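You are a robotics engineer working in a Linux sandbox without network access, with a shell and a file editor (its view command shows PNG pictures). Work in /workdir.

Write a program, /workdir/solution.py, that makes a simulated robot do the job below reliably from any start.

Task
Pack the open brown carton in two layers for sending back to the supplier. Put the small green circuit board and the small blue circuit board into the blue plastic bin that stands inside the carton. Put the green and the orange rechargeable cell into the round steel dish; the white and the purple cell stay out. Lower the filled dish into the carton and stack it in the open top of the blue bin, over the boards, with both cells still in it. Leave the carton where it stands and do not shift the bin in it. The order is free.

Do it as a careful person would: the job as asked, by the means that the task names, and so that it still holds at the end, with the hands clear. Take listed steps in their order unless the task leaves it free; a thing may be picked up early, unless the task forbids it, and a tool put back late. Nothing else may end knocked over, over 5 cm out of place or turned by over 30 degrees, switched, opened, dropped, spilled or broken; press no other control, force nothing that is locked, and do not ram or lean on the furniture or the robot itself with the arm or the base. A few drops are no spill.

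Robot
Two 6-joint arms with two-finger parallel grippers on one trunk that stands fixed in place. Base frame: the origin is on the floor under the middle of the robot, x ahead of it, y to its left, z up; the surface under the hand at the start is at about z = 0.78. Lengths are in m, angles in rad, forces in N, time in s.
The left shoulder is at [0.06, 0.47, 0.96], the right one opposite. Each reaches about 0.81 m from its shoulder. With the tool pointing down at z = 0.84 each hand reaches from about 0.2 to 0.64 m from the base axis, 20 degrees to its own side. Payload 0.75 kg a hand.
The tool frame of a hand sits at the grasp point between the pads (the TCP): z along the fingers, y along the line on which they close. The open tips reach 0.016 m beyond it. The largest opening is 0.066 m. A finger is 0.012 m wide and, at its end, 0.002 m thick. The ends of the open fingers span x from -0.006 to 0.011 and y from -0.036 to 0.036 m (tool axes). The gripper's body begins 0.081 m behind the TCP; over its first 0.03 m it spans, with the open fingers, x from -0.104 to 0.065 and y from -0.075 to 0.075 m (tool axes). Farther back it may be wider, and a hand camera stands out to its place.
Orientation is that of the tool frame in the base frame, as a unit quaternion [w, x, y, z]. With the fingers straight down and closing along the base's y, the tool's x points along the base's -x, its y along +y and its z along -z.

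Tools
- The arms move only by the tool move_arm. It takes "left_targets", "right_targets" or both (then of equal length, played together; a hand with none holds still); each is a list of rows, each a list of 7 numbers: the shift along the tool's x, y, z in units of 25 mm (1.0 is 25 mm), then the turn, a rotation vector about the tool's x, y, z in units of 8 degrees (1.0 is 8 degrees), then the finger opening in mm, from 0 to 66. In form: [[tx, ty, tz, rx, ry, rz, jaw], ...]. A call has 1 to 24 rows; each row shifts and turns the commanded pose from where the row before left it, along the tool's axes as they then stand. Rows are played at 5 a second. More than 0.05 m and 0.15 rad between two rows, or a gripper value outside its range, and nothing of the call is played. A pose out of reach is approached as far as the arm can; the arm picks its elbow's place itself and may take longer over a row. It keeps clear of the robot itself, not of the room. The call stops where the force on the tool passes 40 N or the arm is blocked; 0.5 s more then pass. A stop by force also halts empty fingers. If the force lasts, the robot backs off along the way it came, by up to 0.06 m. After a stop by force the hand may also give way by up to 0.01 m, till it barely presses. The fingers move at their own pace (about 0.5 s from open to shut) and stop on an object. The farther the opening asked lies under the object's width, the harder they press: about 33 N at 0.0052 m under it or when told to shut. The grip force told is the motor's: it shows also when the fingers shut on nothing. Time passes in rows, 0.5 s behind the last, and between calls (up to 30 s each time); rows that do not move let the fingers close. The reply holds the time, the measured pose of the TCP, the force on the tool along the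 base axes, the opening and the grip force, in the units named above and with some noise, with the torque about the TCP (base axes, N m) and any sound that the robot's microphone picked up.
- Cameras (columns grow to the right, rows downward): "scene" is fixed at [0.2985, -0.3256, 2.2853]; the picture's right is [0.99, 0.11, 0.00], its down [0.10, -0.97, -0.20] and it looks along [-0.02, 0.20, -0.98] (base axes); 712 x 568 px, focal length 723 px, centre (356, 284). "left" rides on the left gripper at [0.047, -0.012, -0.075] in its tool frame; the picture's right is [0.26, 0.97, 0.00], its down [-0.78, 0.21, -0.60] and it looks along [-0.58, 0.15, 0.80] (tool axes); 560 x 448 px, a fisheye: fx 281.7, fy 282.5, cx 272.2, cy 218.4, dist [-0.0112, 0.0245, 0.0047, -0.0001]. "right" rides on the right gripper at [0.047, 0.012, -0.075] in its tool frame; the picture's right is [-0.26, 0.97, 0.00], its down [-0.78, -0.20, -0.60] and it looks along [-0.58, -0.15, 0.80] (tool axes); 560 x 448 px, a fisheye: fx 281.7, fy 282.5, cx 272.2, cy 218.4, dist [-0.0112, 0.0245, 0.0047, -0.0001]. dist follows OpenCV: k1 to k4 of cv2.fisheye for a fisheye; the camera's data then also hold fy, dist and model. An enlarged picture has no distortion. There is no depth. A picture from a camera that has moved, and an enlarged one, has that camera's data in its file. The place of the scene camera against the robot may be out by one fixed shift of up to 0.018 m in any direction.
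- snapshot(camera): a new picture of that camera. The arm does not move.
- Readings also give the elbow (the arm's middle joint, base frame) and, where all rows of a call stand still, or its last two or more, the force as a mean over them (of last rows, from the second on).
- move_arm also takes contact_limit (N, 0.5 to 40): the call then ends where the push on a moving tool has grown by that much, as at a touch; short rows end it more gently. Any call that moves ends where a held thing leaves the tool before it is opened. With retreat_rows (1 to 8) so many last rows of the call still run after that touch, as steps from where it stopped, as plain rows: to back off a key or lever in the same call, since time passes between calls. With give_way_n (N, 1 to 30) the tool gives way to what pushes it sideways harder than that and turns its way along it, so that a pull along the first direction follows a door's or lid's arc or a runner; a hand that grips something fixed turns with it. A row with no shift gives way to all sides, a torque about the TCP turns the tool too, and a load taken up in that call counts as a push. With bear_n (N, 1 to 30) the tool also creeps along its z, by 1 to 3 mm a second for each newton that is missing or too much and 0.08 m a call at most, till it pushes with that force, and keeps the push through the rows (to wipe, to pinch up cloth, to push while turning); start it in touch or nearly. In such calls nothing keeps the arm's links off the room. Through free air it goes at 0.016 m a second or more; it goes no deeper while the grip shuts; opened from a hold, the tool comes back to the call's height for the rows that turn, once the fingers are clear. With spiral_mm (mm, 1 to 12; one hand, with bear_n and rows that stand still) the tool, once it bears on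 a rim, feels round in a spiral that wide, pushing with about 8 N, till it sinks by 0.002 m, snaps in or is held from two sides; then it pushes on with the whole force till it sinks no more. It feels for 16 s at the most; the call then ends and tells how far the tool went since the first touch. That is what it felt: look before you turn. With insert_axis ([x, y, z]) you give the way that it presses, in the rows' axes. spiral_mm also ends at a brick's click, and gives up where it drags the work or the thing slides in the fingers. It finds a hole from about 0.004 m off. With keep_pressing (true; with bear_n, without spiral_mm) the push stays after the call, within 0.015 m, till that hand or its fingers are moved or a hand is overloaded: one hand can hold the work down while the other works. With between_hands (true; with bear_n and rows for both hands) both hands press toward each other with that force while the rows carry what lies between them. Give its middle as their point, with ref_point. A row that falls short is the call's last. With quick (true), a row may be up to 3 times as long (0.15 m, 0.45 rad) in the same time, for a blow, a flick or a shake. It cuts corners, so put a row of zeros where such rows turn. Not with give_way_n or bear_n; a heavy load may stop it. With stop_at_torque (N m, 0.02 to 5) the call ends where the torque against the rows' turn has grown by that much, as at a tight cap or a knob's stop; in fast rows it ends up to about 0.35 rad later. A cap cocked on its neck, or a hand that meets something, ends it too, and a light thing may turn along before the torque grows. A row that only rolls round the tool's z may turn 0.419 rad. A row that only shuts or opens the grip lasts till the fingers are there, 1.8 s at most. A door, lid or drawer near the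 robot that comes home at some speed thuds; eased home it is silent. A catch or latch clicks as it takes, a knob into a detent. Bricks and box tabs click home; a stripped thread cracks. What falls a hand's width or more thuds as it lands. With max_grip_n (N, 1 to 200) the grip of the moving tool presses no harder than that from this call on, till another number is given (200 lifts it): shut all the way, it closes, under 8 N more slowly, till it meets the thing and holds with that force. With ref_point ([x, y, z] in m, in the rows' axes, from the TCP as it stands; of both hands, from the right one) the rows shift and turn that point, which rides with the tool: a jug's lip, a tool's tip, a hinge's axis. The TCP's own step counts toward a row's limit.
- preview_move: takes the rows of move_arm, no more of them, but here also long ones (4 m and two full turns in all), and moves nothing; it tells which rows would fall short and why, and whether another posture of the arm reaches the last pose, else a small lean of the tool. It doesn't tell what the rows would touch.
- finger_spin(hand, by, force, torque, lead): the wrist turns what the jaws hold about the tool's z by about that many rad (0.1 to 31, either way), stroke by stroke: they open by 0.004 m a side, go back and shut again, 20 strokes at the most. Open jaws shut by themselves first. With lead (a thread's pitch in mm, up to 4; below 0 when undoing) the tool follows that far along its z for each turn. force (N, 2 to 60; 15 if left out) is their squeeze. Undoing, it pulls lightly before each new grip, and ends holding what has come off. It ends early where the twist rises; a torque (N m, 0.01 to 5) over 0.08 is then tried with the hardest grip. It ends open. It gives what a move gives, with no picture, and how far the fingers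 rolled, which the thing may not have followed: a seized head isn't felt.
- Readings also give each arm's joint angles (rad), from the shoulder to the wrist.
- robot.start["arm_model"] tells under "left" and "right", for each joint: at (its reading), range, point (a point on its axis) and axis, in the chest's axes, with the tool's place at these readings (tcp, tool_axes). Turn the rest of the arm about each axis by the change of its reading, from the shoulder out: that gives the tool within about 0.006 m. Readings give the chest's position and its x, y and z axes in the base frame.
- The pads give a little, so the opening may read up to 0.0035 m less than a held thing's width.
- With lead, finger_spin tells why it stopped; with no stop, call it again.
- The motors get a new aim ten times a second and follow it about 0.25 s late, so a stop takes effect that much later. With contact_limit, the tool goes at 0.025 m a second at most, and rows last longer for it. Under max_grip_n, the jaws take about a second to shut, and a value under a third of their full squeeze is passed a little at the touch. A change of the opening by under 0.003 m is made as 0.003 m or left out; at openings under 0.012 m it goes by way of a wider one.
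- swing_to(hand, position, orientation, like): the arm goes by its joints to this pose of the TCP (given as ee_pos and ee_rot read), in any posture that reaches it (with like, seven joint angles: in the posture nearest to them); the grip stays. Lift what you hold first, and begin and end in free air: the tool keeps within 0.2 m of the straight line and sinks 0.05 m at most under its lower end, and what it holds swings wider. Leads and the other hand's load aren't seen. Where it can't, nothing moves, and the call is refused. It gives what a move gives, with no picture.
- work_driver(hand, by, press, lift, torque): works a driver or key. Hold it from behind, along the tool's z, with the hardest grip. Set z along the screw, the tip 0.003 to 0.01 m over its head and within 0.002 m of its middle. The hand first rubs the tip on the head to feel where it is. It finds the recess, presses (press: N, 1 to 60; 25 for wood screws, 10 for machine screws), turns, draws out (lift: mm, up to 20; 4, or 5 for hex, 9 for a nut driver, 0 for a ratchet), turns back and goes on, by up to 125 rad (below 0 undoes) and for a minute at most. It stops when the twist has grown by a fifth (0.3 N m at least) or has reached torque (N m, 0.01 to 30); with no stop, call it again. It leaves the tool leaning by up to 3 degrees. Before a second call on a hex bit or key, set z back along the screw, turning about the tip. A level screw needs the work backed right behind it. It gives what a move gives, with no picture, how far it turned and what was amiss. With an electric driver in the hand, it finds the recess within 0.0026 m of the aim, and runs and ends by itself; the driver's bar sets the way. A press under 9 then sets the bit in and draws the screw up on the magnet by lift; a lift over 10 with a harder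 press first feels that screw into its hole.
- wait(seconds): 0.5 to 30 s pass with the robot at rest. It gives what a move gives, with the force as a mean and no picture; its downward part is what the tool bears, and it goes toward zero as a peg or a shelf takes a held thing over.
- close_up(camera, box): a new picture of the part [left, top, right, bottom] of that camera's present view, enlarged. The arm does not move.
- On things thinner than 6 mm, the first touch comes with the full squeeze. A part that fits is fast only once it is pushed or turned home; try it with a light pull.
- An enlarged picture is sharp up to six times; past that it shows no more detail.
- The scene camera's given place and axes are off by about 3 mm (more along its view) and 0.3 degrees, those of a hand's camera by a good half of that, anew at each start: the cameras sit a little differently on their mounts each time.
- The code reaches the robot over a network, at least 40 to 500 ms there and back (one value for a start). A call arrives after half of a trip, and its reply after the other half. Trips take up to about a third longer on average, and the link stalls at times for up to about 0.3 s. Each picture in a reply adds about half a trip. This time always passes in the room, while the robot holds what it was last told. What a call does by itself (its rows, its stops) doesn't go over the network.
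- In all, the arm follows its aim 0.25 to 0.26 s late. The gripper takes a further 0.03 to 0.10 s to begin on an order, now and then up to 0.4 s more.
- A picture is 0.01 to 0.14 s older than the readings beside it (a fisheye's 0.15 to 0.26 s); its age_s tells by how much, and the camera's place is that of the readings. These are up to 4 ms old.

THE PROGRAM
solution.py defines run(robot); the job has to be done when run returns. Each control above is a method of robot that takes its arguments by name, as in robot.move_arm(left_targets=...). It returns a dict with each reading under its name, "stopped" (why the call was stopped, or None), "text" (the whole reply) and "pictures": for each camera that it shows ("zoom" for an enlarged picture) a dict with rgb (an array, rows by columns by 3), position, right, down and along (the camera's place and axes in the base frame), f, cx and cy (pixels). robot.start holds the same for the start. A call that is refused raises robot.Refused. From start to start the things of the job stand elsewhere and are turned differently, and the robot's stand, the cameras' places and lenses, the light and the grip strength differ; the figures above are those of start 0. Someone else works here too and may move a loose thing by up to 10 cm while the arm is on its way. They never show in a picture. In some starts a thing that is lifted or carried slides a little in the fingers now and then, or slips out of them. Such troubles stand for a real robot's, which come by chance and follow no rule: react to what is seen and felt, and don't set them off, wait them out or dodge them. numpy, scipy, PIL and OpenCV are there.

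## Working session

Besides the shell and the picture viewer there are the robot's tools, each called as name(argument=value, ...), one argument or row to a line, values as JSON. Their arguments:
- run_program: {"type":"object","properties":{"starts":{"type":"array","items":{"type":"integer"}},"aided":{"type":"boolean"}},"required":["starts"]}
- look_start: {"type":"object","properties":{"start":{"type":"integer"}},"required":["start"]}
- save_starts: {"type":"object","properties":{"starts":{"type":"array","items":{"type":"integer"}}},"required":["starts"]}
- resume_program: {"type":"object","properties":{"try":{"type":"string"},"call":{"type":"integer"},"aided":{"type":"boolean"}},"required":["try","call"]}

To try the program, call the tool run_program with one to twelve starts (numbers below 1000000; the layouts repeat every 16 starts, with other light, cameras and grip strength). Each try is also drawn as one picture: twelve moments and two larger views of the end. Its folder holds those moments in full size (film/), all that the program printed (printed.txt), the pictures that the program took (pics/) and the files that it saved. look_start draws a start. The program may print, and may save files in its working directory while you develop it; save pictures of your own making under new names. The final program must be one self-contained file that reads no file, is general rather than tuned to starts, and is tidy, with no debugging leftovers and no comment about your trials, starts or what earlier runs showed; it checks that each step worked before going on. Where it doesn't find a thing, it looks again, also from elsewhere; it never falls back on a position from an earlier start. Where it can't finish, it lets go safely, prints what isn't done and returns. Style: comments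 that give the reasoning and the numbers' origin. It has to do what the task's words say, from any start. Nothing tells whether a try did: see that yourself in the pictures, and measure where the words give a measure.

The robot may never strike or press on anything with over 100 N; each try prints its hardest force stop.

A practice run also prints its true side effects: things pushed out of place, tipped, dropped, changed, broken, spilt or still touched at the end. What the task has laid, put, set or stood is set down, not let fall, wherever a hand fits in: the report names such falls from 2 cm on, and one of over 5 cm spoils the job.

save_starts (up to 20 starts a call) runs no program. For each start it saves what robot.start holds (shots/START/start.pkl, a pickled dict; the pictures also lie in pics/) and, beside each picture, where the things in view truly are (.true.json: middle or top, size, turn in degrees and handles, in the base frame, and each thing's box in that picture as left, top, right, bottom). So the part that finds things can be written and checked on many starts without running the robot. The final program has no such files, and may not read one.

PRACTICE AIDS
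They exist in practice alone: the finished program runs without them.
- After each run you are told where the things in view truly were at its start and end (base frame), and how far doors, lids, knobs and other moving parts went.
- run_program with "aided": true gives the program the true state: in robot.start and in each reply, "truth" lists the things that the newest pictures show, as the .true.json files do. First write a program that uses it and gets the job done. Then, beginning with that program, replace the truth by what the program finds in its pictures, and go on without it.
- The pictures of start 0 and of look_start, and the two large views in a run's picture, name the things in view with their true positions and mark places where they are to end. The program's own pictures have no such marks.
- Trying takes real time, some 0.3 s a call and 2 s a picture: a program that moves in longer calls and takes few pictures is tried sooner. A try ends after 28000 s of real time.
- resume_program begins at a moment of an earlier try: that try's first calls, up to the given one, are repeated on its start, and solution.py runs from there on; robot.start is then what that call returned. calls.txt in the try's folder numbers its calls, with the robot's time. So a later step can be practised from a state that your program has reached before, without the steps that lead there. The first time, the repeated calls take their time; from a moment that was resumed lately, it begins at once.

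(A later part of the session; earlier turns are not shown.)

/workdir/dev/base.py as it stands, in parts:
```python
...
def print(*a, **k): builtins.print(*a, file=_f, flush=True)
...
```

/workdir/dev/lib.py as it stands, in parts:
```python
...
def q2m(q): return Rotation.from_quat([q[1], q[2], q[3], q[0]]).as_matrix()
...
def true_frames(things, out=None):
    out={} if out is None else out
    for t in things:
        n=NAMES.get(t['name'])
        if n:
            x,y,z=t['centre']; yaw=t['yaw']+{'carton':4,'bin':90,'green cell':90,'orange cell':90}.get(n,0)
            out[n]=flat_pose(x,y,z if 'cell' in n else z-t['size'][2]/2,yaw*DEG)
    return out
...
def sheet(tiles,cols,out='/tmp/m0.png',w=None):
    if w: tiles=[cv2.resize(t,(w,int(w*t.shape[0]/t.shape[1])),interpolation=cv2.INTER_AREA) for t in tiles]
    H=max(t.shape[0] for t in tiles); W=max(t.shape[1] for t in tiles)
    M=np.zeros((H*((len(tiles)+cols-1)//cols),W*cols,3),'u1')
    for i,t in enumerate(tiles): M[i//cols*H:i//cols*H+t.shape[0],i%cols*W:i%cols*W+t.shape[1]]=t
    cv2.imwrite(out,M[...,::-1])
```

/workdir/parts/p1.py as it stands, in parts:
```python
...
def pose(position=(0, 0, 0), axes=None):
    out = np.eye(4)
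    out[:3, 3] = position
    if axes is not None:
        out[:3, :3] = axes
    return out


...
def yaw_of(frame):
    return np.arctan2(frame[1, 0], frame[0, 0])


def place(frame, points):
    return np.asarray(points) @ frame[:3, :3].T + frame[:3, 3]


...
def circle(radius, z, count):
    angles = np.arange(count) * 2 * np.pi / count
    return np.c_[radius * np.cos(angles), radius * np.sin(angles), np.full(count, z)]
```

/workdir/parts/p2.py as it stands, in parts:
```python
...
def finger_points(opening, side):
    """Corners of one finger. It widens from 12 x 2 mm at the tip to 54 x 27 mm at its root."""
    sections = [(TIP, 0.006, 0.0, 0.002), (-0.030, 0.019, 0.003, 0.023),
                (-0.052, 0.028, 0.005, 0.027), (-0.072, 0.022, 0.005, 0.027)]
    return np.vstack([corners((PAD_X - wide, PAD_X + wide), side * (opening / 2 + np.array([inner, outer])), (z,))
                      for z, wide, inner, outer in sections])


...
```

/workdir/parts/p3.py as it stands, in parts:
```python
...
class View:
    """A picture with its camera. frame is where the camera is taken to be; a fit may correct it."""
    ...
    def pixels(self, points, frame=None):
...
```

```bash
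cd /workdir; cat parts/p3.py; cat dev/lib.py; cat dev/base.py
```

```text
# ---------------------------------------------------------------- pictures

# Per colour: the range of its hue in degrees, and a mix of red, green and blue that is high on it.
# The things' hues are 25 (carton, cell), 125 to 140 (cell, board) and 222 (bin, board); the purple
# cell's is 264.
COLOURS = {"orange": (14, 44, (1.0, 0.0, -1.0)), "green": (95, 175, (-0.6, 1.0, -0.4)),
           "blue": (195, 245, (-0.7, -0.3, 1.0))}


def white_gains(rgb):
    """Gains that take out a camera's colour cast: the brightest greyish pixels are the white bench."""
    pixels = rgb.reshape(-1, 3).astype(np.float32)
    high, low = pixels.max(1), pixels.min(1)
    pixels = pixels[(high < 250) & (high > 40) & (high - low < 0.25 * high)]
    if len(pixels) < 1000:
        return np.ones(3, np.float32)
    pixels = pixels[pixels.sum(1) >= np.percentile(pixels.sum(1), 60)]
    return 1 / np.median(pixels / pixels.mean(1, keepdims=True), 0)


class View:
    """A picture with its camera. frame is where the camera is taken to be; a fit may correct it."""

    def __init__(self, picture, gains):
        axes = np.array([picture["right"], picture["down"], picture["along"]], float).T
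        self.frame = pose(picture["position"], turn(turn_vector(axes)))
        self.focal = np.array([picture["f"], picture.get("fy", picture["f"])])
        self.centre = np.array([picture["cx"], picture["cy"]])
        self.dist = picture.get("dist") if picture.get("model") == "fisheye" else None
        self.rgb = cv2.GaussianBlur(picture["rgb"].astype(np.float32) * gains.astype(np.float32), (0, 0), 0.7)
        self.size = np.array(self.rgb.shape[1::-1])
        self.hsv = cv2.cvtColor(self.rgb / 255, cv2.COLOR_RGB2HSV)
        self.blind = np.zeros(self.rgb.shape[:2], np.float32)      # 1 where the fingers are in the way

    def pixels(self, points, frame=None):
        local = place(inverse(self.frame if frame is None else frame), points)
        if self.dist is None:
            return self.centre + self.focal * local[..., :2] / np.maximum(local[..., 2:], 1e-3)
        off = np.linalg.norm(local[..., :2], axis=-1, keepdims=True) + 1e-12
        angle = np.minimum(np.arctan2(off, local[..., 2:]), 1.6)
        bent = angle * (1 + sum(k * angle ** (2 * i + 2) for i, k in enumerate(self.dist)))
        return self.centre + self.focal * local[..., :2] * bent / off

    def sample(self, image, pixels, outside=0.0):
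        pixels = np.asarray(pixels, np.float32)
        if pixels.ndim == 2:
            return self.sample(image, pixels[:, None], outside)[:, 0]
        return cv2.remap(image, pixels[..., 0], pixels[..., 1], cv2.INTER_LINEAR, borderValue=(outside,) * 3)

    def cover(self, points, grow):
        """Mark the convex body with these corners as in the way."""
        dense = (points[:, None, None] + np.linspace(0, 1, 6)[:, None] * (points[None, :, None] - points[:, None, None]))
        hull = cv2.convexHull(np.clip(self.pixels(dense.reshape(-1, 3)), -4000, 4000).astype(np.int32))
        cv2.fillConvexPoly(self.blind, hull, 1.0)
        cv2.polylines(self.blind, [hull], True, 1.0, max(1, int(2 * grow * self.focal[0])))

    def mask(self, colour, least=0.2):
        """1 where the picture has that colour. Dark pixels need more saturation: theirs is mostly grain."""
        low, high, _ = COLOURS[colour]
        hue, saturation, value = cv2.split(self.hsv)
        return ((hue > low) & (hue < high) & (saturation * value > least * value + 0.012)).astype(np.float32)


class Part:
    """An outline to be fitted: a shape, its colour (None: any sharp line), and a test for what is in sight."""

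    def __init__(self, shape, colour, in_sight=None):
        self.shape, self.colour, self.in_sight = shape, colour, in_sight


def outline_samples(view, camera, part, frame):
    """Points about 7 pixels apart on the part's outline, their pixels and the outward normals there."""
    eye = place(inverse(frame), camera[:3, 3])
    ends = part.shape.outline(eye)
    along = ends[:, 1] - ends[:, 0]
    lengths = np.linalg.norm(along, axis=1)
    spacing = 7 * max(np.linalg.norm(eye - part.shape.middle), 0.05) / view.focal[0]
    marks = np.arange(spacing / 2, lengths.sum(), max(spacing, lengths.sum() / 300))
    edge = np.searchsorted(np.cumsum(lengths), marks)
    points = ends[edge, 1] - unit(along[edge]) * (np.cumsum(lengths)[edge] - marks)[:, None]
    world = place(frame, points)
    pixels = view.pixels(world, camera)
    tangent = unit(view.pixels(place(frame, points + 1e-4 * unit(along[edge])), camera) - pixels)
    normals = tangent[:, ::-1] * [1, -1]
    inward = view.pixels(place(frame, points + 1e-4 * unit(part.shape.middle - points)), camera) - pixels
    normals *= -np.sign((normals * inward).sum(1, keepdims=True))
    seen = (pixels > 3).all(1) & (pixels < view.size - 4).all(1) & (view.sample(view.blind, pixels, 1.0) < 0.01)
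    if part.in_sight is not None:
        seen &= part.in_sight(camera[:3, 3], world, frame)
    return points[seen], pixels[seen], normals[seen]


def edge_offsets(view, colour, pixels, normals, reach):
    """How far out along each normal the picture has its edge, in pixels; NaN where it has none."""
    steps = np.arange(-reach - 4, reach + 5)
    lines = pixels[:, None] + steps[:, None] * normals[:, None]
    sideways = normals[:, None, ::-1] * [1, -1]
    rgb = sum(view.sample(view.rgb, lines + s * sideways) for s in (-1.5, 0, 1.5)) / 3
    free = view.sample(view.blind, lines, 1.0) < 0.01
    count = 2 * reach + 1

    def at(values, shift):
        return values[:, 4 + shift:4 + shift + count]

    if colour is None:
        # Polished steel has no colour of its own: take the steepest change of brightness, of either sign.
        level = np.log(rgb.mean(-1) + 20)
        slope = np.abs(np.gradient(level, axis=1))
        strength = (at(slope, -1) + at(slope, 0) + at(slope, 1)) / 3
        usable = strength > 0.025
        strength = np.sqrt(strength)
    else:
        level = rgb @ np.array(COLOURS[colour][2], np.float32)
        inside = view.sample(view.mask(colour, 0.12), lines)
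        strength = np.maximum(at(level, -1) - at(level, 1), 0)
        usable = (at(inside, -3) + at(inside, -2) > 1.2) & (strength > 2.5) & (
            at(level, 3) + at(level, 4) < 0.5 * (at(level, -3) + at(level, -2)))
    usable &= at(free, -4) & at(free, 4)
    score = strength * usable * np.exp(-0.5 * (np.arange(-reach, reach + 1) / (0.8 * reach)) ** 2)
    rows, best = np.arange(len(pixels)), np.clip(score.argmax(1), 1, count - 2)
    before, peak, after = (strength[rows, best + s] for s in (-1, 0, 1))
    fine = np.clip(0.5 * (before - after) / np.minimum(before - 2 * peak + after, -1e-6), -1, 1)
    return np.where(score.max(1) > 0, best - reach + fine, np.nan)


class Fit:
    """Fit outlines to a picture.

    build(x) gives the camera's frame and one frame a part; x has the mean 0 and the given spread
    (standard deviations or a covariance) beforehand. The edges are sought first as far off as
    `reach` (an angle), then ever nearer. Afterwards x, cov, camera and frames hold the result, and
    for each part `shown` the number of outline points in sight and `found` the share with an edge.
    """

    def __init__(self, view, parts, build, spread, reach, start=None):
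        spread = np.asarray(spread, float)
        prior = np.linalg.inv(spread) if spread.ndim == 2 else np.diag(spread ** -2)
        x = np.zeros(len(prior)) if start is None else np.array(start, float)
        widest = max(reach * view.focal[0], 4)
        self.cov = np.linalg.inv(prior)
        for pixels in [widest] + [max(widest * 0.6 ** i, 4) for i in range(int(np.log(widest / 4) / 0.51) + 3)]:
            marks = self._marks(view, parts, build(x), int(pixels))
            weights = np.concatenate([mark[3] for mark in marks])
            if len(weights) == 0:
                break
            misses = self._misses(view, marks, build(x))
            rates = np.array([self._misses(view, marks, build(x + 1e-5 * step)) - misses
                              for step in np.eye(len(x))]).T / 1e-5
            move = np.zeros(len(x))
            for scale in (0.6, 0.4, 0.3, 0.25):     # edges of other things count less and less
                robust = weights / (1 + ((misses + rates @ move) / (scale * pixels)) ** 2) ** 2
                self.cov = np.linalg.inv(prior + rates.T @ (rates * robust[:, None]))
                move = -self.cov @ (prior @ x + rates.T @ (robust * misses))
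            x = x + move
        self.x, (self.camera, self.frames) = x, build(x)
        self.shown, self.found = [], []
        for part, frame in zip(parts, self.frames):
            _, pixels, normals = outline_samples(view, self.camera, part, frame)
            close = np.abs(edge_offsets(view, part.colour, pixels, normals, 4)) < 2 if len(pixels) else [False]
            self.shown.append(len(pixels))
            self.found.append(float(np.mean(close)))

    @staticmethod
    def _marks(view, parts, built, reach):
        camera, frames = built
        marks = []
        for part, frame in zip(parts, frames):
            points, pixels, normals = outline_samples(view, camera, part, frame)
            offsets = edge_offsets(view, part.colour, pixels, normals, reach) if len(points) else np.zeros(0)
            has = np.isfinite(offsets)
            # An edge is good to 0.7 pixels and a shape to 0.4 mm. Neighbours err alike, so a part
            # counts as 20 separate readings at the most.
            distance = np.linalg.norm(place(frame, points[has]) - camera[:3, 3], axis=1)
            weights = min(1, 20 / max(has.sum(), 1)) / (0.7 ** 2 + (0.0004 * view.focal[0] / distance) ** 2)
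            marks.append((points[has], pixels[has] + offsets[has, None] * normals[has], normals[has], weights))
        return marks

    @staticmethod
    def _misses(view, marks, built):
        camera, frames = built
        return np.concatenate([((view.pixels(place(frame, points), camera) - edges) * normals).sum(1)
                               for (points, edges, normals, _), frame in zip(marks, frames)])


def through_opening(eye, points, frame, z, inside):
    """Whether the sight lines to points below a rim, z above the frame, pass it where inside(x, y) holds."""
    eye, points = place(inverse(frame), eye), place(inverse(frame), points)
    share = np.clip((z - points[..., 2:]) / np.maximum(eye[2] - points[..., 2:], 1e-6), 0, 1)
    crossing = points + share * (eye - points)
    return inside(crossing[..., 0], crossing[..., 1])


def seen_in_carton(eye, points, carton):
    return through_opening(eye, points, carton, CARTON[2],
                           lambda x, y: (np.abs(x) < CARTON[0] - CARD - 0.002) & (np.abs(y) < CARTON[1] - CARD - 0.002))


def seen_in_dish(eye, points, dish):
    return through_opening(eye, points, dish, DISH_HEIGHT, lambda x, y: np.hypot(x, y) < DISH_RIM - 0.003)


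def hidden_by(bodies, eye, points, margin=0.002):
    """Whether any of the (solid, frame) pairs stands between the eye and each point."""
    hidden = np.zeros(points.shape[:-1], bool)
    for solid, frame in bodies:
        back = inverse(frame)
        hidden |= solid.hides(place(back, eye), place(back, points), margin)
    return hidden

import pickle, glob, json, sys, time
for _p in sorted(glob.glob('/workdir/parts/p[0-9]*.py')): exec(compile(open(_p).read(), _p, 'exec'))
np.set_printoptions(precision=1, suppress=True, linewidth=170)
def q2m(q): return Rotation.from_quat([q[1], q[2], q[3], q[0]]).as_matrix()
NAMES={'open carton':'carton','repair bin':'bin','green relay board':'green board','burnt blue relay board':'blue board','green rechargeable cell':'green cell','orange rechargeable cell':'orange cell','steel parts dish':'dish'}
def true_frames(things, out=None):
    out={} if out is None else out
    for t in things:
        n=NAMES.get(t['name'])
        if n:
            x,y,z=t['centre']; yaw=t['yaw']+{'carton':4,'bin':90,'green cell':90,'orange cell':90}.get(n,0)
            out[n]=flat_pose(x,y,z if 'cell' in n else z-t['size'][2]/2,yaw*DEG)
    return out
def draw(view, camera, parts, frames, im=None, col=(255,255,0), k=1):
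    im=cv2.resize(np.clip(view.rgb,0,255).astype('u1'),None,fx=k,fy=k) if im is None else im
    for p,f in zip(parts,frames):
        _,px,_=outline_samples(view,camera,p,f)
        for q in px: cv2.circle(im,(int(((q[0]+.5)*k-.5)*16),int(((q[1]+.5)*k-.5)*16)),14,col,-1,cv2.LINE_AA,4)
    return im
def sheet(tiles,cols,out='/tmp/m0.png',w=None):
    if w: tiles=[cv2.resize(t,(w,int(w*t.shape[0]/t.shape[1])),interpolation=cv2.INTER_AREA) for t in tiles]
    H=max(t.shape[0] for t in tiles); W=max(t.shape[1] for t in tiles)
    M=np.zeros((H*((len(tiles)+cols-1)//cols),W*cols,3),'u1')
    for i,t in enumerate(tiles): M[i//cols*H:i//cols*H+t.shape[0],i%cols*W:i%cols*W+t.shape[1]]=t
    cv2.imwrite(out,M[...,::-1])
import numpy as np, pickle, cv2
from scipy.spatial.transform import Rotation as Rot
np.set_printoptions(precision=4, suppress=True, linewidth=160)
DOWN = np.diag([-1.0, 1.0, -1.0])
def rz(a): return Rot.from_rotvec([0, 0, a]).as_matrix()
def rv(v): return Rot.from_rotvec(v).as_matrix()
def q2m(q): return Rot.from_quat([q[1], q[2], q[3], q[0]]).as_matrix()
LOG = []
def keep(tag, r):
    LOG.append((tag, r)); return r
def dump(): pickle.dump(LOG, open('log.pkl', 'wb'))
class Arm:
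    def __init__(s, robot, side):
        s.robot, s.side = robot, side
        s.r = robot.start
        s.p, s.R = s.meas(); s.jaw = 66
    def meas(s): return np.array(s.r[s.side + '_ee_pos']), q2m(s.r[s.side + '_ee_rot'])
    def rows(s, p, R, jaw, step, turn):
        w = Rot.from_matrix(s.R.T @ R).as_rotvec(); d = np.asarray(p) - s.p
        n = max(1, int(np.ceil(max(np.linalg.norm(d) / step, np.linalg.norm(w) / turn))))
        out = []; Rc = s.R
        for i in range(n):
            out.append([*(Rc.T @ d / n / 0.025), *(np.degrees(w / n) / 8), jaw]); Rc = Rc @ rv(w / n)
        return [[float(x) for x in r] for r in out]
    def go(s, p, R=None, jaw=None, step=0.03, turn=0.12, hold=0, tag='', **kw):
        R = s.R if R is None else R
        s.jaw = s.jaw if jaw is None else jaw
        rows = s.rows(p, R, s.jaw, step, turn) + [[0, 0, 0, 0, 0, 0, s.jaw]] * hold
        for i in range(0, len(rows), 24):
            s.r = s.robot.move_arm(**{s.side + '_targets': rows[i:i + 24]}, **kw)
            if s.r['stopped']: break
        s.p, s.R = np.array(p, float), R
        mp, mR = s.meas()
        print(tag, s.side, 't=%.1f' % s.r['clock'], 'cmd', s.p, 'err', (mp - s.p) * 1000, 'rot', np.degrees(Rot.from_matrix(mR @ s.R.T).as_rotvec()).round(2),
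              'F', s.r[s.side + '_wrist_force'], 'open', s.r[s.side + '_opening'], s.r[s.side + '_grasp_force'], 'stop', s.r['stopped'], list(s.r.get('pictures', {})))
        keep(tag, s.r)
        return s.r
def proj(pic, P):
    d = np.asarray(P) - pic['position']
    x, y, z = d @ pic['right'], d @ pic['down'], d @ pic['along']
    return np.array([pic['cx'] + pic['f'] * x / z, pic['cy'] + pic['f'] * y / z])
def zoom(robot, P, half, tag):
    u = proj(robot.start['pictures']['scene'], P)
    return keep(tag, robot.close_up(camera='scene', box=[int(u[0] - half * 1.25), int(u[1] - half), int(u[0] + half * 1.25), int(u[1] + half)]))
def truth(r, name):
    T = r['truth']
    T = T['things'] if isinstance(T, dict) and 'things' in T else T
    for t in T:
        if name in t['name']: return t
def project(pic, P):
    d = np.asarray(P, float) - pic['position']
    x, y, z = d @ pic['right'], d @ pic['down'], d @ pic['along']
    if 'dist' in pic:
        r = np.hypot(x, y) + 1e-12; t = np.arctan2(r, z); k = pic['dist']
        s = t * (1 + k[0] * t**2 + k[1] * t**4 + k[2] * t**6 + k[3] * t**8) / r
        return np.stack([pic['cx'] + pic['f'] * x * s, pic['cy'] + pic['fy'] * y * s], -1)
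    return np.stack([pic['cx'] + pic['f'] * x / z, pic['cy'] + pic['f'] * y / z], -1)
def ray(pic, uv):
    uv = np.asarray(uv, float)
    x, y = (uv[..., 0] - pic['cx']) / pic['f'], (uv[..., 1] - pic['cy']) / pic.get('fy', pic['f'])
    z = np.ones_like(x)
    if 'dist' in pic:
        r = np.hypot(x, y) + 1e-12; t = r.copy(); k = pic['dist']
        for _ in range(12): t = r / (1 + k[0] * t**2 + k[1] * t**4 + k[2] * t**6 + k[3] * t**8)
        x, y, z = x / r * np.sin(t), y / r * np.sin(t), np.cos(t)
    d = x[..., None] * pic['right'] + y[..., None] * pic['down'] + z[..., None] * pic['along']
    return d / np.linalg.norm(d, axis=-1, keepdims=True)
def onz(pic, uv, z):
    d = ray(pic, uv); return pic['position'] + d * ((z - pic['position'][2]) / d[..., 2:3])
def pose(yaw, lean=(0, 0)): return rv([-lean[1], lean[0], 0]) @ rz(yaw) @ DOWN
def settle(A, p, R=None, n=3, tol=0.001, tag='settle', quiet=True):
    R = A.R if R is None else R
    for i in range(n):
        mp, mR = A.meas(); e = np.asarray(p) - mp
        if np.linalg.norm(e) < tol: break
        A.go(A.p + e, R @ mR.T @ A.R, hold=1, tag=tag)
def show(robot, *names, cam='scene'):
    r = keep('show', robot.snapshot(camera=cam))
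    for n in names:
        t = truth(r, n); print('   TRUE', n, t and (t['centre'], t['yaw'], t['tilt'], t['foot_top_z']))
    return r
import builtins
_f = open('log.txt', 'w')
def print(*a, **k): builtins.print(*a, file=_f, flush=True)
def u(a): return np.array([np.cos(a), np.sin(a), 0])
```

```bash
cd /workdir; cat dev/a6.py; cat dev/a5.py; cat dev/e5.py; nproc; free -g; python -c "import numpy,scipy,cv2,sys;print(numpy.__version__,scipy.__version__,cv2.__version__,sys.version)"
```

```text
exec(open('/workdir/dev/lib.py').read())
D=pickle.load(open('/workdir/dev/kin.pkl','rb'))
J6=[0,1,3,4,5,6]
def chain(m,q):
    F=np.eye(4); P=[];A=[]
    for j in J6:
        p=np.array(m['point'][j])+[0,0,.96]; a=unit(np.array(m['axis'][j]))
        P.append(place(F,p)); A.append(F[:3,:3]@a); R=turn(a*(q[j]-m['at'][j])); F=F@pose(p-R@p,R)
    return np.array(P),np.array(A),F@pose(np.array(m['tcp'])+[0,0,.96],np.array(m['tool_axes']).T)
def cols(d,mode):
    P,A,T=chain(d['model'],d['q']); p=d['tool'][:3,3]; R=d['tool'][:3,:3]
    J=np.vstack([np.cross(A,p-P).T,A.T])
    C=[J]; sd=[.04]*6
    cam=R@np.array([.047,0,-.075])
    C.append(np.vstack([R,np.zeros((3,3))])); sd+=[.002]*3
    C.append(np.vstack([np.cross(R.T,-cam).T,R])); sd+=[.004]*3
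    # gravity torques from rough masses
    ms=[(0.8,(P[1]+P[2])/2,1),(0.7,(P[2]+P[4])/2,2),(0.95,P[4]+R@[-.01,0,.085],5)]
    tau=np.array([sum(A[j]@np.cross(c-P[j],[0,0,-9.81*m]) for m,c,k in ms if k>=j) for j in range(6)])
    d['tau']=tau; d['fk']=change_between(T,d['tool'])
    if 'g' in mode: C.append(J*tau); sd+=[.001,.01,.01,.05,.05,.05]
    if 'b' in mode: C.append(J*np.tanh(tau/np.array([1,.3,.3,.05,.05,.05]))); sd+=[.01]*6
    if 'w' in mode: C.append(np.vstack([np.eye(3),np.zeros((3,3))])); sd+=[.005]*3
    if 'r' in mode: C.append(np.vstack([np.cross(np.eye(3),p-P[1]).T,np.eye(3)])[:,:2]); sd+=[.01]*2
    return np.hstack(C),np.array(sd)
for mode in ['','w','g','gw','gb','gbwr']:
    print('mode',mode); allr=[]
    for st in (2,5,13):
        for side in ('left','right'):
            ds=[d for d in D if d['st']==st and d['side']==side and np.sqrt(np.diag(d['cov']))[3:].max()<0.6*DEG]
            H=[cols(d,mode) for d in ds]; sd=H[0][1]; Ws=[np.linalg.inv(d['cov']+np.diag([.0005]*3+[.002]*3)**2) for d in ds]; w=np.ones(len(ds))
            for it in range(4):
                N=np.diag(sd**-2)+sum(k*h.T@W@h for k,(h,_),W in zip(w,H,Ws)); x=np.linalg.solve(N,sum(k*h.T@W@d['x'] for k,(h,_),W,d in zip(w,H,Ws,ds)))
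                r=np.array([d['x']-h@x for (h,_),d in zip(H,ds)]); w=1/(1+np.array([a@W@a for a,W in zip(r,Ws)])/20)
            allr.append(r)
            if mode in('','gb'): print(st,side[0],len(ds),'off',x[:6]/DEG,'mount',x[6:9]*1000,x[9:12]/DEG,x[12:]/DEG)
    r=np.vstack(allr); print('  rms',r[:,:3].std(0)*1000,r[:,3:].std(0)/DEG,' p95',np.percentile(abs(r[:,:3]),95,0)*1000,np.percentile(abs(r[:,3:]),95,0)/DEG)
print(np.abs([d['fk'] for d in D if 'fk' in d]).max(0)*1000)
exec(open('/workdir/dev/lib.py').read())
D=[];tiles=[]
for st in (2,5,13):
    log=pickle.load(open(f'/workdir/runs/007_start{st}/log.pkl','rb')); S=log[0][1]; T=true_frames(S['truth'])
    G={c:white_gains(S['pictures'][c]['rgb']) for c in ('left','right')}
    for tag,r in log:
        if 'left_ee_pos' in r: last=r
        true_frames(r['truth'],T)
        if not tag.startswith('pic'): continue
        side=tag[4:]; v=View(r['pictures'][side],G[side]); tool=pose(last[side+'_ee_pos'],q2m(last[side+'_ee_rot']))
        for s in (-1,1): v.cover(place(tool,finger_points(.066,s)),0.015)
        v.cover(place(tool,RAIL),0.02)
        car=[(CARTON_BODY,T['carton'])]
        free=lambda e,p,f: ~hidden_by(car,e,p)
        parts=[Part(CARTON_BODY,'orange'),Part(BIN_RIM,'blue',lambda e,p,f: seen_in_carton(e,p,T['carton'])&(place(inverse(f),p)[:,0]>-0.095))]; fr=[T['carton'],T['bin']]
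        for c in ('green','blue'):
            parts.append(Part(BOARD_PLATE,c,lambda e,p,f: ~hidden_by(car+[(RELAY_BODY,f),(TERMINAL_BODY,f)],e,p,0.001))); fr.append(T[c+' board'])
        for c in ('green','orange'): parts.append(Part(CELL_BODY,c,free)); fr.append(T[c+' cell'])
        cam=inverse(tool)@v.frame
        b=lambda x:(nudged(tool,x)@cam,fr)
        t0=time.time(); f=Fit(v,parts,b,[.01]*3+[.07]*3,0.13)
        parts+=[Part(DISH_RIM_LINE,None,free),Part(DISH_FLOOR_LINE,None,lambda e,p,f: free(e,p,f)&seen_in_dish(e,p,f))]; fr+=[T['dish']]*2
        f=Fit(v,parts,b,[.01]*3+[.07]*3,0.03,f.x)
        sd=np.sqrt(np.diag(f.cov))
        D.append(dict(st=st,side=side,q=np.array(last[side+'_joint angles']),tool=tool,x=f.x,cov=f.cov,model=S['arm_model'][side],found=f.found,shown=f.shown,force=last[side+'_wrist_force']))
        if st==2: print(side[0],np.array(last[side+'_joint angles'])[[0,1,3,4,5,6]],f.x[:3]*1000,f.x[3:]/DEG,'sd %.1f %.1f'%(sd[:3].max()*1000,sd[3:].max()/DEG),'%.2f'%(np.dot(f.shown,f.found)/max(1,sum(f.shown))),sum(f.shown))
        im=draw(v,f.camera,parts,f.frames); im[v.blind>0]=im[v.blind>0]//2+[60,0,0]; tiles.append(im)
print(time.time()-t0)
pickle.dump(D,open('/workdir/dev/kin.pkl','wb')); sheet([tiles[i] for i in (1,15,25,37,70,125)],3)
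def run(robot):
    keep('start', robot.start)
    L, R = Arm(robot, 'left'), Arm(robot, 'right')
    rng = np.random.default_rng(int(robot.start['left_ee_pos'][1] * 1e4))
    try:
        L.go([0.25, 0.56, 1.08], DOWN); R.go([0.25, -0.56, 1.08], DOWN)
        r = show(robot); cy = truth(robot.start, 'repair bin')['centre'][1]
        zoom(robot, [0.34, cy, 0.9], 100, 'zbin')
        for A, sg in ((L, 1), (R, -1)):
            S = np.array([0.06, 0.47 * sg, 0.96]); yaw0 = 0; n = 0
            while n < 22:
                over = n >= 12
                if over: p = np.array([rng.uniform(0.27, 0.42), cy + sg * rng.uniform(-0.02, 0.1), rng.uniform(1.0, 1.04)])
                else: p = np.array([rng.uniform(0.27, 0.44), cy + sg * rng.uniform(0.25, 0.36), rng.uniform(0.88, 0.96)])
                hd = np.arctan2(*(p - S)[1::-1]); yaw = hd + rng.uniform(-2.5, 2.5)
                lean = u(rng.uniform(0, 6.3)) * rng.uniform(0, 0.4) * (n % 2)
                P = pose(yaw, lean); W = p - 0.2 * P[:, 2]; dist = np.linalg.norm(W - S)
                if dist > 0.585 or np.hypot(*(W - S)[:2]) < 0.23: continue
                if not over and (p + P @ [-0.12, 0, -0.1])[1] * sg < cy * sg + 0.14: continue
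                if n == 12: A.go([A.p[0], A.p[1], 1.04])
                k = int(abs(yaw - yaw0) / 1.5) + 1; p0 = A.p.copy()
                for j in range(1, k + 1):
                    q = p0 + (p - p0) * j / k
                    if j < k: q[2] = max(q[2], 1.0)
                    if j == 1 and not over: A.go([p0[0], p0[1], max(p0[2], 1.0)], step=0.045)
                    if j == k and not over: A.go([q[0], q[1], 1.0], pose(yaw, lean), step=0.045, turn=0.145)
                    A.go(q, pose(yaw0 + (yaw - yaw0) * j / k, lean * (j == k)), hold=2 * (j == k), step=0.045, turn=0.145, tag='at' if j == k else '')
                yaw0 = yaw; n += 1
                keep('pic ' + A.side, robot.snapshot(camera=A.side))
            A.go([A.p[0], cy + sg * 0.25, 1.06], pose(yaw0 / 2)); A.go([0.25, 0.56 * sg, 1.08], DOWN)
    finally:
        dump()
2
               total        used        free      shared  buff/cache   available
Mem:               3           0           3           0           0           3
Swap:              0           0           0
2.3.5 1.16.1 4.12.0 3.13.15 (main, Aug  5 2026, 12:25:43) [GCC 15.3.0]
```

View /workdir/start0/pics/000_scene.png

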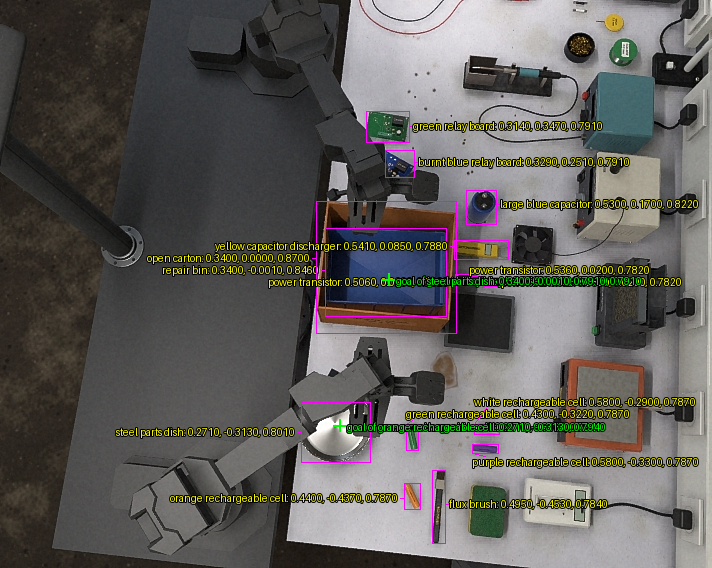

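```bash
cd /workdir; python - <<'E'
import pickle,pprint
s=pickle.load(open('shots/0/start.pkl','rb'))
pprint.pprint(s['arm_model'],width=200,compact=True)
print({k:v for k,v in s['pictures']['left'].items() if k!='rgb'})
print({k:v for k,v in s['pictures']['scene'].items() if k!='rgb'})
print(s.keys())
import json
pprint.pprint(json.load(open('shots/0/pics/000_scene.true.json')),width=220,compact=True)
E
```

```text
{'left': {'at': [1.07024, 0.45029, 0.0, 0.81088, 0.00017, 1.89194, 1.06936],
          'axis': [[0.0, 0.0, -1.0], [0.8773, 0.4799, 0.0], [0.0, 0.0, 0.0], [0.8773, 0.4799, 0.0], [-0.4571, 0.8356, -0.3046], [0.8773, 0.4799, -0.0001], [0.0057, -0.0101, 0.9999]],
          'point': [[0.06, 0.47, -0.048], [0.06, 0.47, 0.0], [0.06, 0.47, 0.0], [0.1484, 0.3084, 0.2442], [0.2398, 0.1413, 0.3051], [0.2855, 0.0577, 0.3356], [0.2849, 0.0588, 0.2308]],
          'range': [[-3.05433, 3.05433], [-1.81514, 1.22173], [0.0, 0.0], [0.03491, 3.10669], [-3.05433, 3.05433], [-1.8326, 2.19911], [-3.05433, 3.05433]],
          'slides': [False, False, False, False, False, False, False],
          'tcp': [0.2845, 0.0597, 0.1358],
          'tool_axes': [[-1.0, 0.0001, 0.0049], [0.0001, 0.9999, 0.0101], [-0.0049, 0.0101, -0.9999]]},
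 'right': {'at': [0.66183, -0.05655, 0.0, 1.51303, 0.00454, 1.69402, 0.66113],
           'axis': [[0.0, 0.0, 1.0], [-0.6146, 0.7888, 0.0], [0.0, 0.0, 0.0], [-0.6146, 0.7888, 0.0], [0.7837, 0.6106, 0.1141], [-0.615, 0.7885, 0.0045], [-0.0098, -0.0019, -1.0]],
           'point': [[0.06, -0.47, -0.0481], [0.06, -0.47, 0.0], [0.06, -0.47, 0.0], [0.0935, -0.4439, 0.3029], [0.2502, -0.3218, 0.3257], [0.3286, -0.2607, 0.3371], [0.3276, -0.2609, 0.2324]],
           'range': [[-3.05433, 3.05433], [-1.81514, 1.22173], [0.0, 0.0], [0.03491, 3.10669], [-3.05433, 3.05433], [-1.8326, 2.19911], [-3.05433, 3.05433]],
           'slides': [False, False, False, False, False, False, False],
           'tcp': [0.3267, -0.2611, 0.1374],
           'tool_axes': [[-1.0, -0.0005, 0.009], [-0.0005, 1.0, -0.0019], [-0.009, -0.0019, -1.0]]}}
{'position': array([0.2375, 0.0466, 1.1711]), 'right': array([-0.2551,  0.9669,  0.0118]), 'down': array([0.7787, 0.1981, 0.5953]), 'along': array([ 0.5733,  0.161 , -0.8034]), 'f': 281.7, 'cx': 272.2, 'cy': 218.4, 'fy': 282.5, 'dist': array([-0.0112,  0.0245,  0.0047, -0.0001]), 'model': 'fisheye', 'age_s': 0.218}
{'position': array([ 0.2985, -0.3256,  2.2853]), 'right': array([0.9943, 0.1062, 0.    ]), 'down': array([ 0.104 , -0.9738, -0.2022]), 'along': array([-0.0215,  0.201 , -0.9793]), 'f': 723.0, 'cx': 356.0, 'cy': 284.0, 'age_s': 0.08}
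dict_keys(['stopped', 'text', 'clock', 'left_ee_pos', 'left_ee_rot', 'left_wrist_force', 'left_torque', 'left_opening', 'left_grasp_force', 'left_joint angles', 'left_elbow', 'right_ee_pos', 'right_ee_rot', 'right_wrist_force', 'right_torque', 'right_opening', 'right_grasp_force', 'right_joint angles', 'right_elbow', 'chest position', 'chest axes', 'pictures', 'arm_model'])
{'things': [{'box': [366, 111, 409, 142], 'centre': [0.314, 0.347, 0.791], 'foot_top_z': [0.78, 0.802], 'name': 'green relay board', 'size': [0.09, 0.06, 0.022], 'tilt': 0, 'yaw': -4.0},
            {'box': [325, 228, 446, 316], 'centre': [0.34, -0.001, 0.846], 'foot_top_z': [0.784, 0.909], 'handles': [[0.226, -0.009, 0.849]], 'name': 'repair bin', 'size': [0.15, 0.235, 0.125], 'tilt': 0, 'yaw': -86.0},
            {'box': [385, 150, 414, 177], 'centre': [0.329, 0.251, 0.791], 'foot_top_z': [0.78, 0.802], 'name': 'burnt blue relay board', 'size': [0.09, 0.06, 0.022], 'tilt': 0, 'yaw': -24.0},
            {'box': [406, 424, 418, 450], 'centre': [0.43, -0.322, 0.787], 'foot_top_z': [0.78, 0.794], 'name': 'green rechargeable cell', 'size': [0.014, 0.05, 0.014], 'tilt': 0, 'yaw': 18.0},
            {'name': 'screw dish', 'size': [0.094, 0.094], 'top': [0.271, -0.313, 0.794], 'yaw': -88.0},
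            {'box': [404, 483, 420, 509], 'centre': [0.44, -0.437, 0.787], 'foot_top_z': [0.78, 0.794], 'name': 'orange rechargeable cell', 'size': [0.014, 0.05, 0.014], 'tilt': 0, 'yaw': 31.0},
            {'box': [301, 402, 370, 462], 'centre': [0.271, -0.313, 0.801], 'foot_top_z': [0.78, 0.822], 'name': 'steel parts dish', 'size': [0.15, 0.146, 0.042], 'tilt': 0, 'yaw': -88.0},
            {'box': [316, 201, 456, 333], 'centre': [0.34, 0.0, 0.87], 'foot_top_z': [0.78, 0.96], 'name': 'open carton', 'size': [0.264, 0.227, 0.18], 'tilt': 0, 'yaw': -3.0},
            {'box': [466, 190, 496, 224], 'centre': [0.53, 0.17, 0.822], 'foot_top_z': [0.78, 0.865], 'name': 'large blue capacitor', 'size': [0.05, 0.05, 0.085], 'tilt': 0, 'yaw': -90.0},
            {'box': [455, 274, 469, 283], 'centre': [0.506, 0.02, 0.782], 'foot_top_z': [0.78, 0.785], 'name': 'power transistor', 'size': [0.016, 0.028, 0.005], 'tilt': 0, 'yaw': -90.0},
            {'box': [454, 240, 508, 259], 'centre': [0.541, 0.085, 0.788], 'foot_top_z': [0.78, 0.796], 'name': 'yellow capacitor discharger', 'size': [0.03, 0.118, 0.016], 'tilt': 0, 'yaw': -90.0},
            {'box': [474, 424, 499, 434], 'centre': [0.58, -0.29, 0.787], 'foot_top_z': [0.778, 0.796], 'name': 'white rechargeable cell', 'size': [0.014, 0.05, 0.014], 'tilt': 15, 'yaw': -90.0},
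            {'box': [432, 470, 445, 543], 'centre': [0.495, -0.453, 0.784], 'foot_top_z': [0.78, 0.789], 'handles': [[0.495, -0.465, 0.784]], 'name': 'flux brush', 'size': [0.14, 0.019, 0.009], 'tilt': 0, 'yaw': -90.0},
            {'box': [469, 276, 483, 284], 'centre': [0.536, 0.02, 0.782], 'foot_top_z': [0.78, 0.785], 'name': 'power transistor', 'size': [0.016, 0.028, 0.005], 'tilt': 0, 'yaw': -90.0},
            {'box': [472, 444, 498, 453], 'centre': [0.58, -0.33, 0.787], 'foot_top_z': [0.778, 0.796], 'name': 'purple rechargeable cell', 'size': [0.014, 0.05, 0.014], 'tilt': 15, 'yaw': -90.0},
            {'box': [483, 277, 497, 286], 'centre': [0.566, 0.02, 0.782], 'foot_top_z': [0.78, 0.785], 'name': 'power transistor', 'size': [0.016, 0.028, 0.005], 'tilt': 0, 'yaw': -90.0}],
 'time_s': 0.0}
```

```bash
cd /workdir; cat > /tmp/t.py <<'E'
exec(open('/workdir/dev/lib.py').read())
for st in range(16):
    T=true_frames(json.load(open(f'shots/{st}/pics/000_scene.true.json'))['things'])
    for c in ('left','right'): true_frames(json.load(open(f'shots/{st}/pics/000_{c}.true.json'))['things'],T)
    print(st,' '.join('%s(%.3f %.3f %d)'%(''.join(w[0] for w in k.split()) if ' ' in k else k[:2],T[k][0,3],T[k][1,3],yaw_of(T[k])/DEG) for k in sorted(T) if k!='carton'))
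log=pickle.load(open('runs/007_start2/log.pkl','rb')); tiles=[]
for tag,r in log:
    if 'left_ee_pos' in r: last=r
    if tag.startswith('pic'):
        side=tag[4:]; v=View(r['pictures'][side],np.ones(3)); tool=pose(last[side+'_ee_pos'],q2m(last[side+'_ee_rot']))
        im=cv2.resize(r['pictures'][side]['rgb'],None,fx=3,fy=3,interpolation=cv2.INTER_CUBIC)
        for s in (-1,1):
            for q in v.pixels(place(tool,finger_points(last[side+'_opening'],s))): cv2.circle(im,(int(q[0]*3+1),int(q[1]*3+1)),2,(255,0,0),-1)
        tiles.append(im[600:,200:1500])
sheet([tiles[2],tiles[24]],1)
E
python /tmp/t.py
```

```text
0 bi(0.340 -0.001 4) bb(0.329 0.251 -24) di(0.271 -0.313 -88) gb(0.314 0.347 -4) gc(0.430 -0.322 108) oc(0.440 -0.437 121)
1 bi(0.340 -0.001 4) bb(0.407 0.324 -127) di(0.276 -0.261 -111) gb(0.287 0.187 34) gc(0.413 -0.321 -89) oc(0.385 -0.396 -140)
2 bi(0.340 -0.001 4) bb(0.437 0.321 167) di(0.270 -0.335 15) gb(0.255 0.315 -40) gc(0.457 -0.245 26) oc(0.441 -0.401 -89)
3 bi(0.340 -0.001 4) bb(0.326 0.234 -8) di(0.261 -0.229 4) gb(0.257 0.336 66) gc(0.425 -0.183 7) oc(0.433 -0.407 -114)
4 bi(0.340 0.049 4) bb(0.379 0.356 165) di(0.283 -0.190 -92) gb(0.410 0.256 -5) gc(0.458 -0.244 -103) oc(0.367 -0.307 29)
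5 bi(0.340 0.049 4) bb(0.441 0.394 42) di(0.264 -0.280 -177) gb(0.278 0.400 -101) gc(0.399 -0.202 100) oc(0.384 -0.131 -173)
6 bi(0.340 -0.001 4) bb(0.407 0.250 -7) di(0.279 -0.241 -175) gb(0.263 0.269 -144) gc(0.435 -0.282 -130) oc(0.397 -0.210 -100)
7 bi(0.340 0.049 4) bb(0.428 0.307 2) di(0.295 -0.283 55) gb(0.291 0.317 -152) gc(0.443 -0.242 -173) oc(0.334 -0.141 147)
8 bi(0.340 -0.001 4) bb(0.409 0.183 -15) di(0.285 -0.306 95) gb(0.364 0.327 123) gc(0.450 -0.225 17) oc(0.388 -0.165 -161)
9 bi(0.340 0.049 4) bb(0.393 0.351 -74) di(0.291 -0.303 -180) gb(0.238 0.390 12) gc(0.407 -0.152 109) oc(0.331 -0.179 -51)
10 bi(0.390 0.049 4) bb(0.457 0.335 -28) di(0.323 -0.183 -178) gb(0.311 0.305 174) gc(0.460 -0.163 87) oc(0.445 -0.322 -18)
11 bi(0.340 -0.001 4) bb(0.451 0.304 82) di(0.266 -0.252 15) gb(0.327 0.302 -136) gc(0.395 -0.174 -93) oc(0.458 -0.305 158)
12 bi(0.340 0.049 4) bb(0.426 0.229 0) di(0.280 -0.290 150) gb(0.297 0.372 9) gc(0.433 -0.288 -179) oc(0.450 -0.200 6)
13 bi(0.340 0.099 4) bb(0.408 0.402 -112) di(0.328 -0.231 89) gb(0.264 0.406 -95) gc(0.428 -0.039 -5) oc(0.455 -0.253 -19)
14 bi(0.340 -0.001 4) bb(0.382 0.179 23) di(0.282 -0.204 -89) gb(0.369 0.323 75) gc(0.421 -0.163 -104) oc(0.382 -0.351 3)
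15 bi(0.340 0.099 4) bb(0.428 0.420 86) di(0.261 -0.175 7) gb(0.271 0.331 -5) gc(0.414 -0.052 -109) oc(0.393 -0.178 127)
```

View /tmp/m0.png

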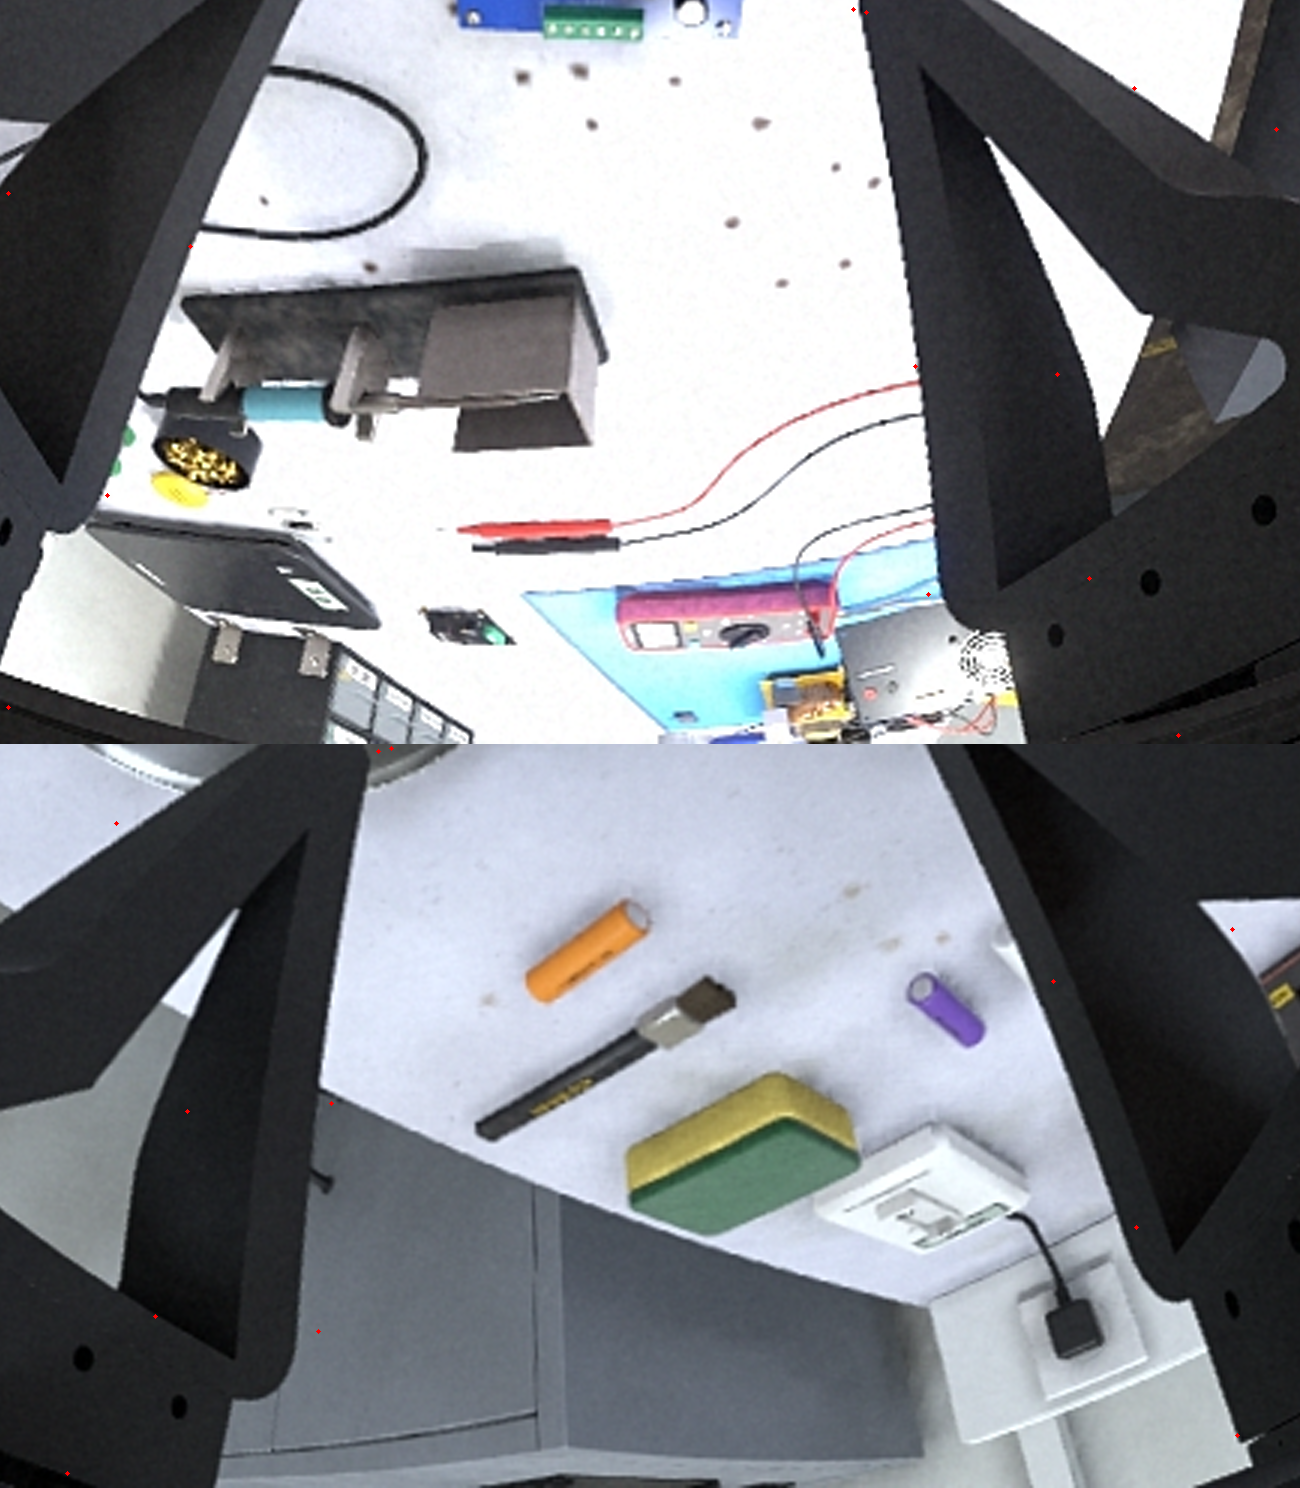

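```bash
cd /workdir; cat > /tmp/t.py <<'E'
exec(open('/workdir/dev/lib.py').read())
tiles=[]
for st in (2,5):
  log=pickle.load(open(f'runs/007_start{st}/log.pkl','rb')); n=0
  for tag,r in log:
    if 'left_ee_pos' in r: last=r
    if tag.startswith('pic'):
        n+=1
        if n not in (3,25): continue
        side=tag[4:]; v=View(r['pictures'][side],np.ones(3)); tool=pose(last[side+'_ee_pos'],q2m(last[side+'_ee_rot']))
        k=6
        im=cv2.resize((255*(r['pictures'][side]['rgb']/255)**.6).astype('u1'),None,fx=k,fy=k,interpolation=cv2.INTER_CUBIC)
        for s in (-1,1):
            px=v.pixels(place(tool,finger_points(last[side+'_opening'],s)))
            for q in px: cv2.circle(im,(int(q[0]*k+2.5),int(q[1]*k+2.5)),2,(255,0,0),-1)
            c=(px[:4].mean(0)*k).astype(int); tiles.append(im[c[1]-60:c[1]+240,c[0]-150:c[0]+150].copy())
sheet(tiles,4)
E
python /tmp/t.py
```

```text
(no output)
```

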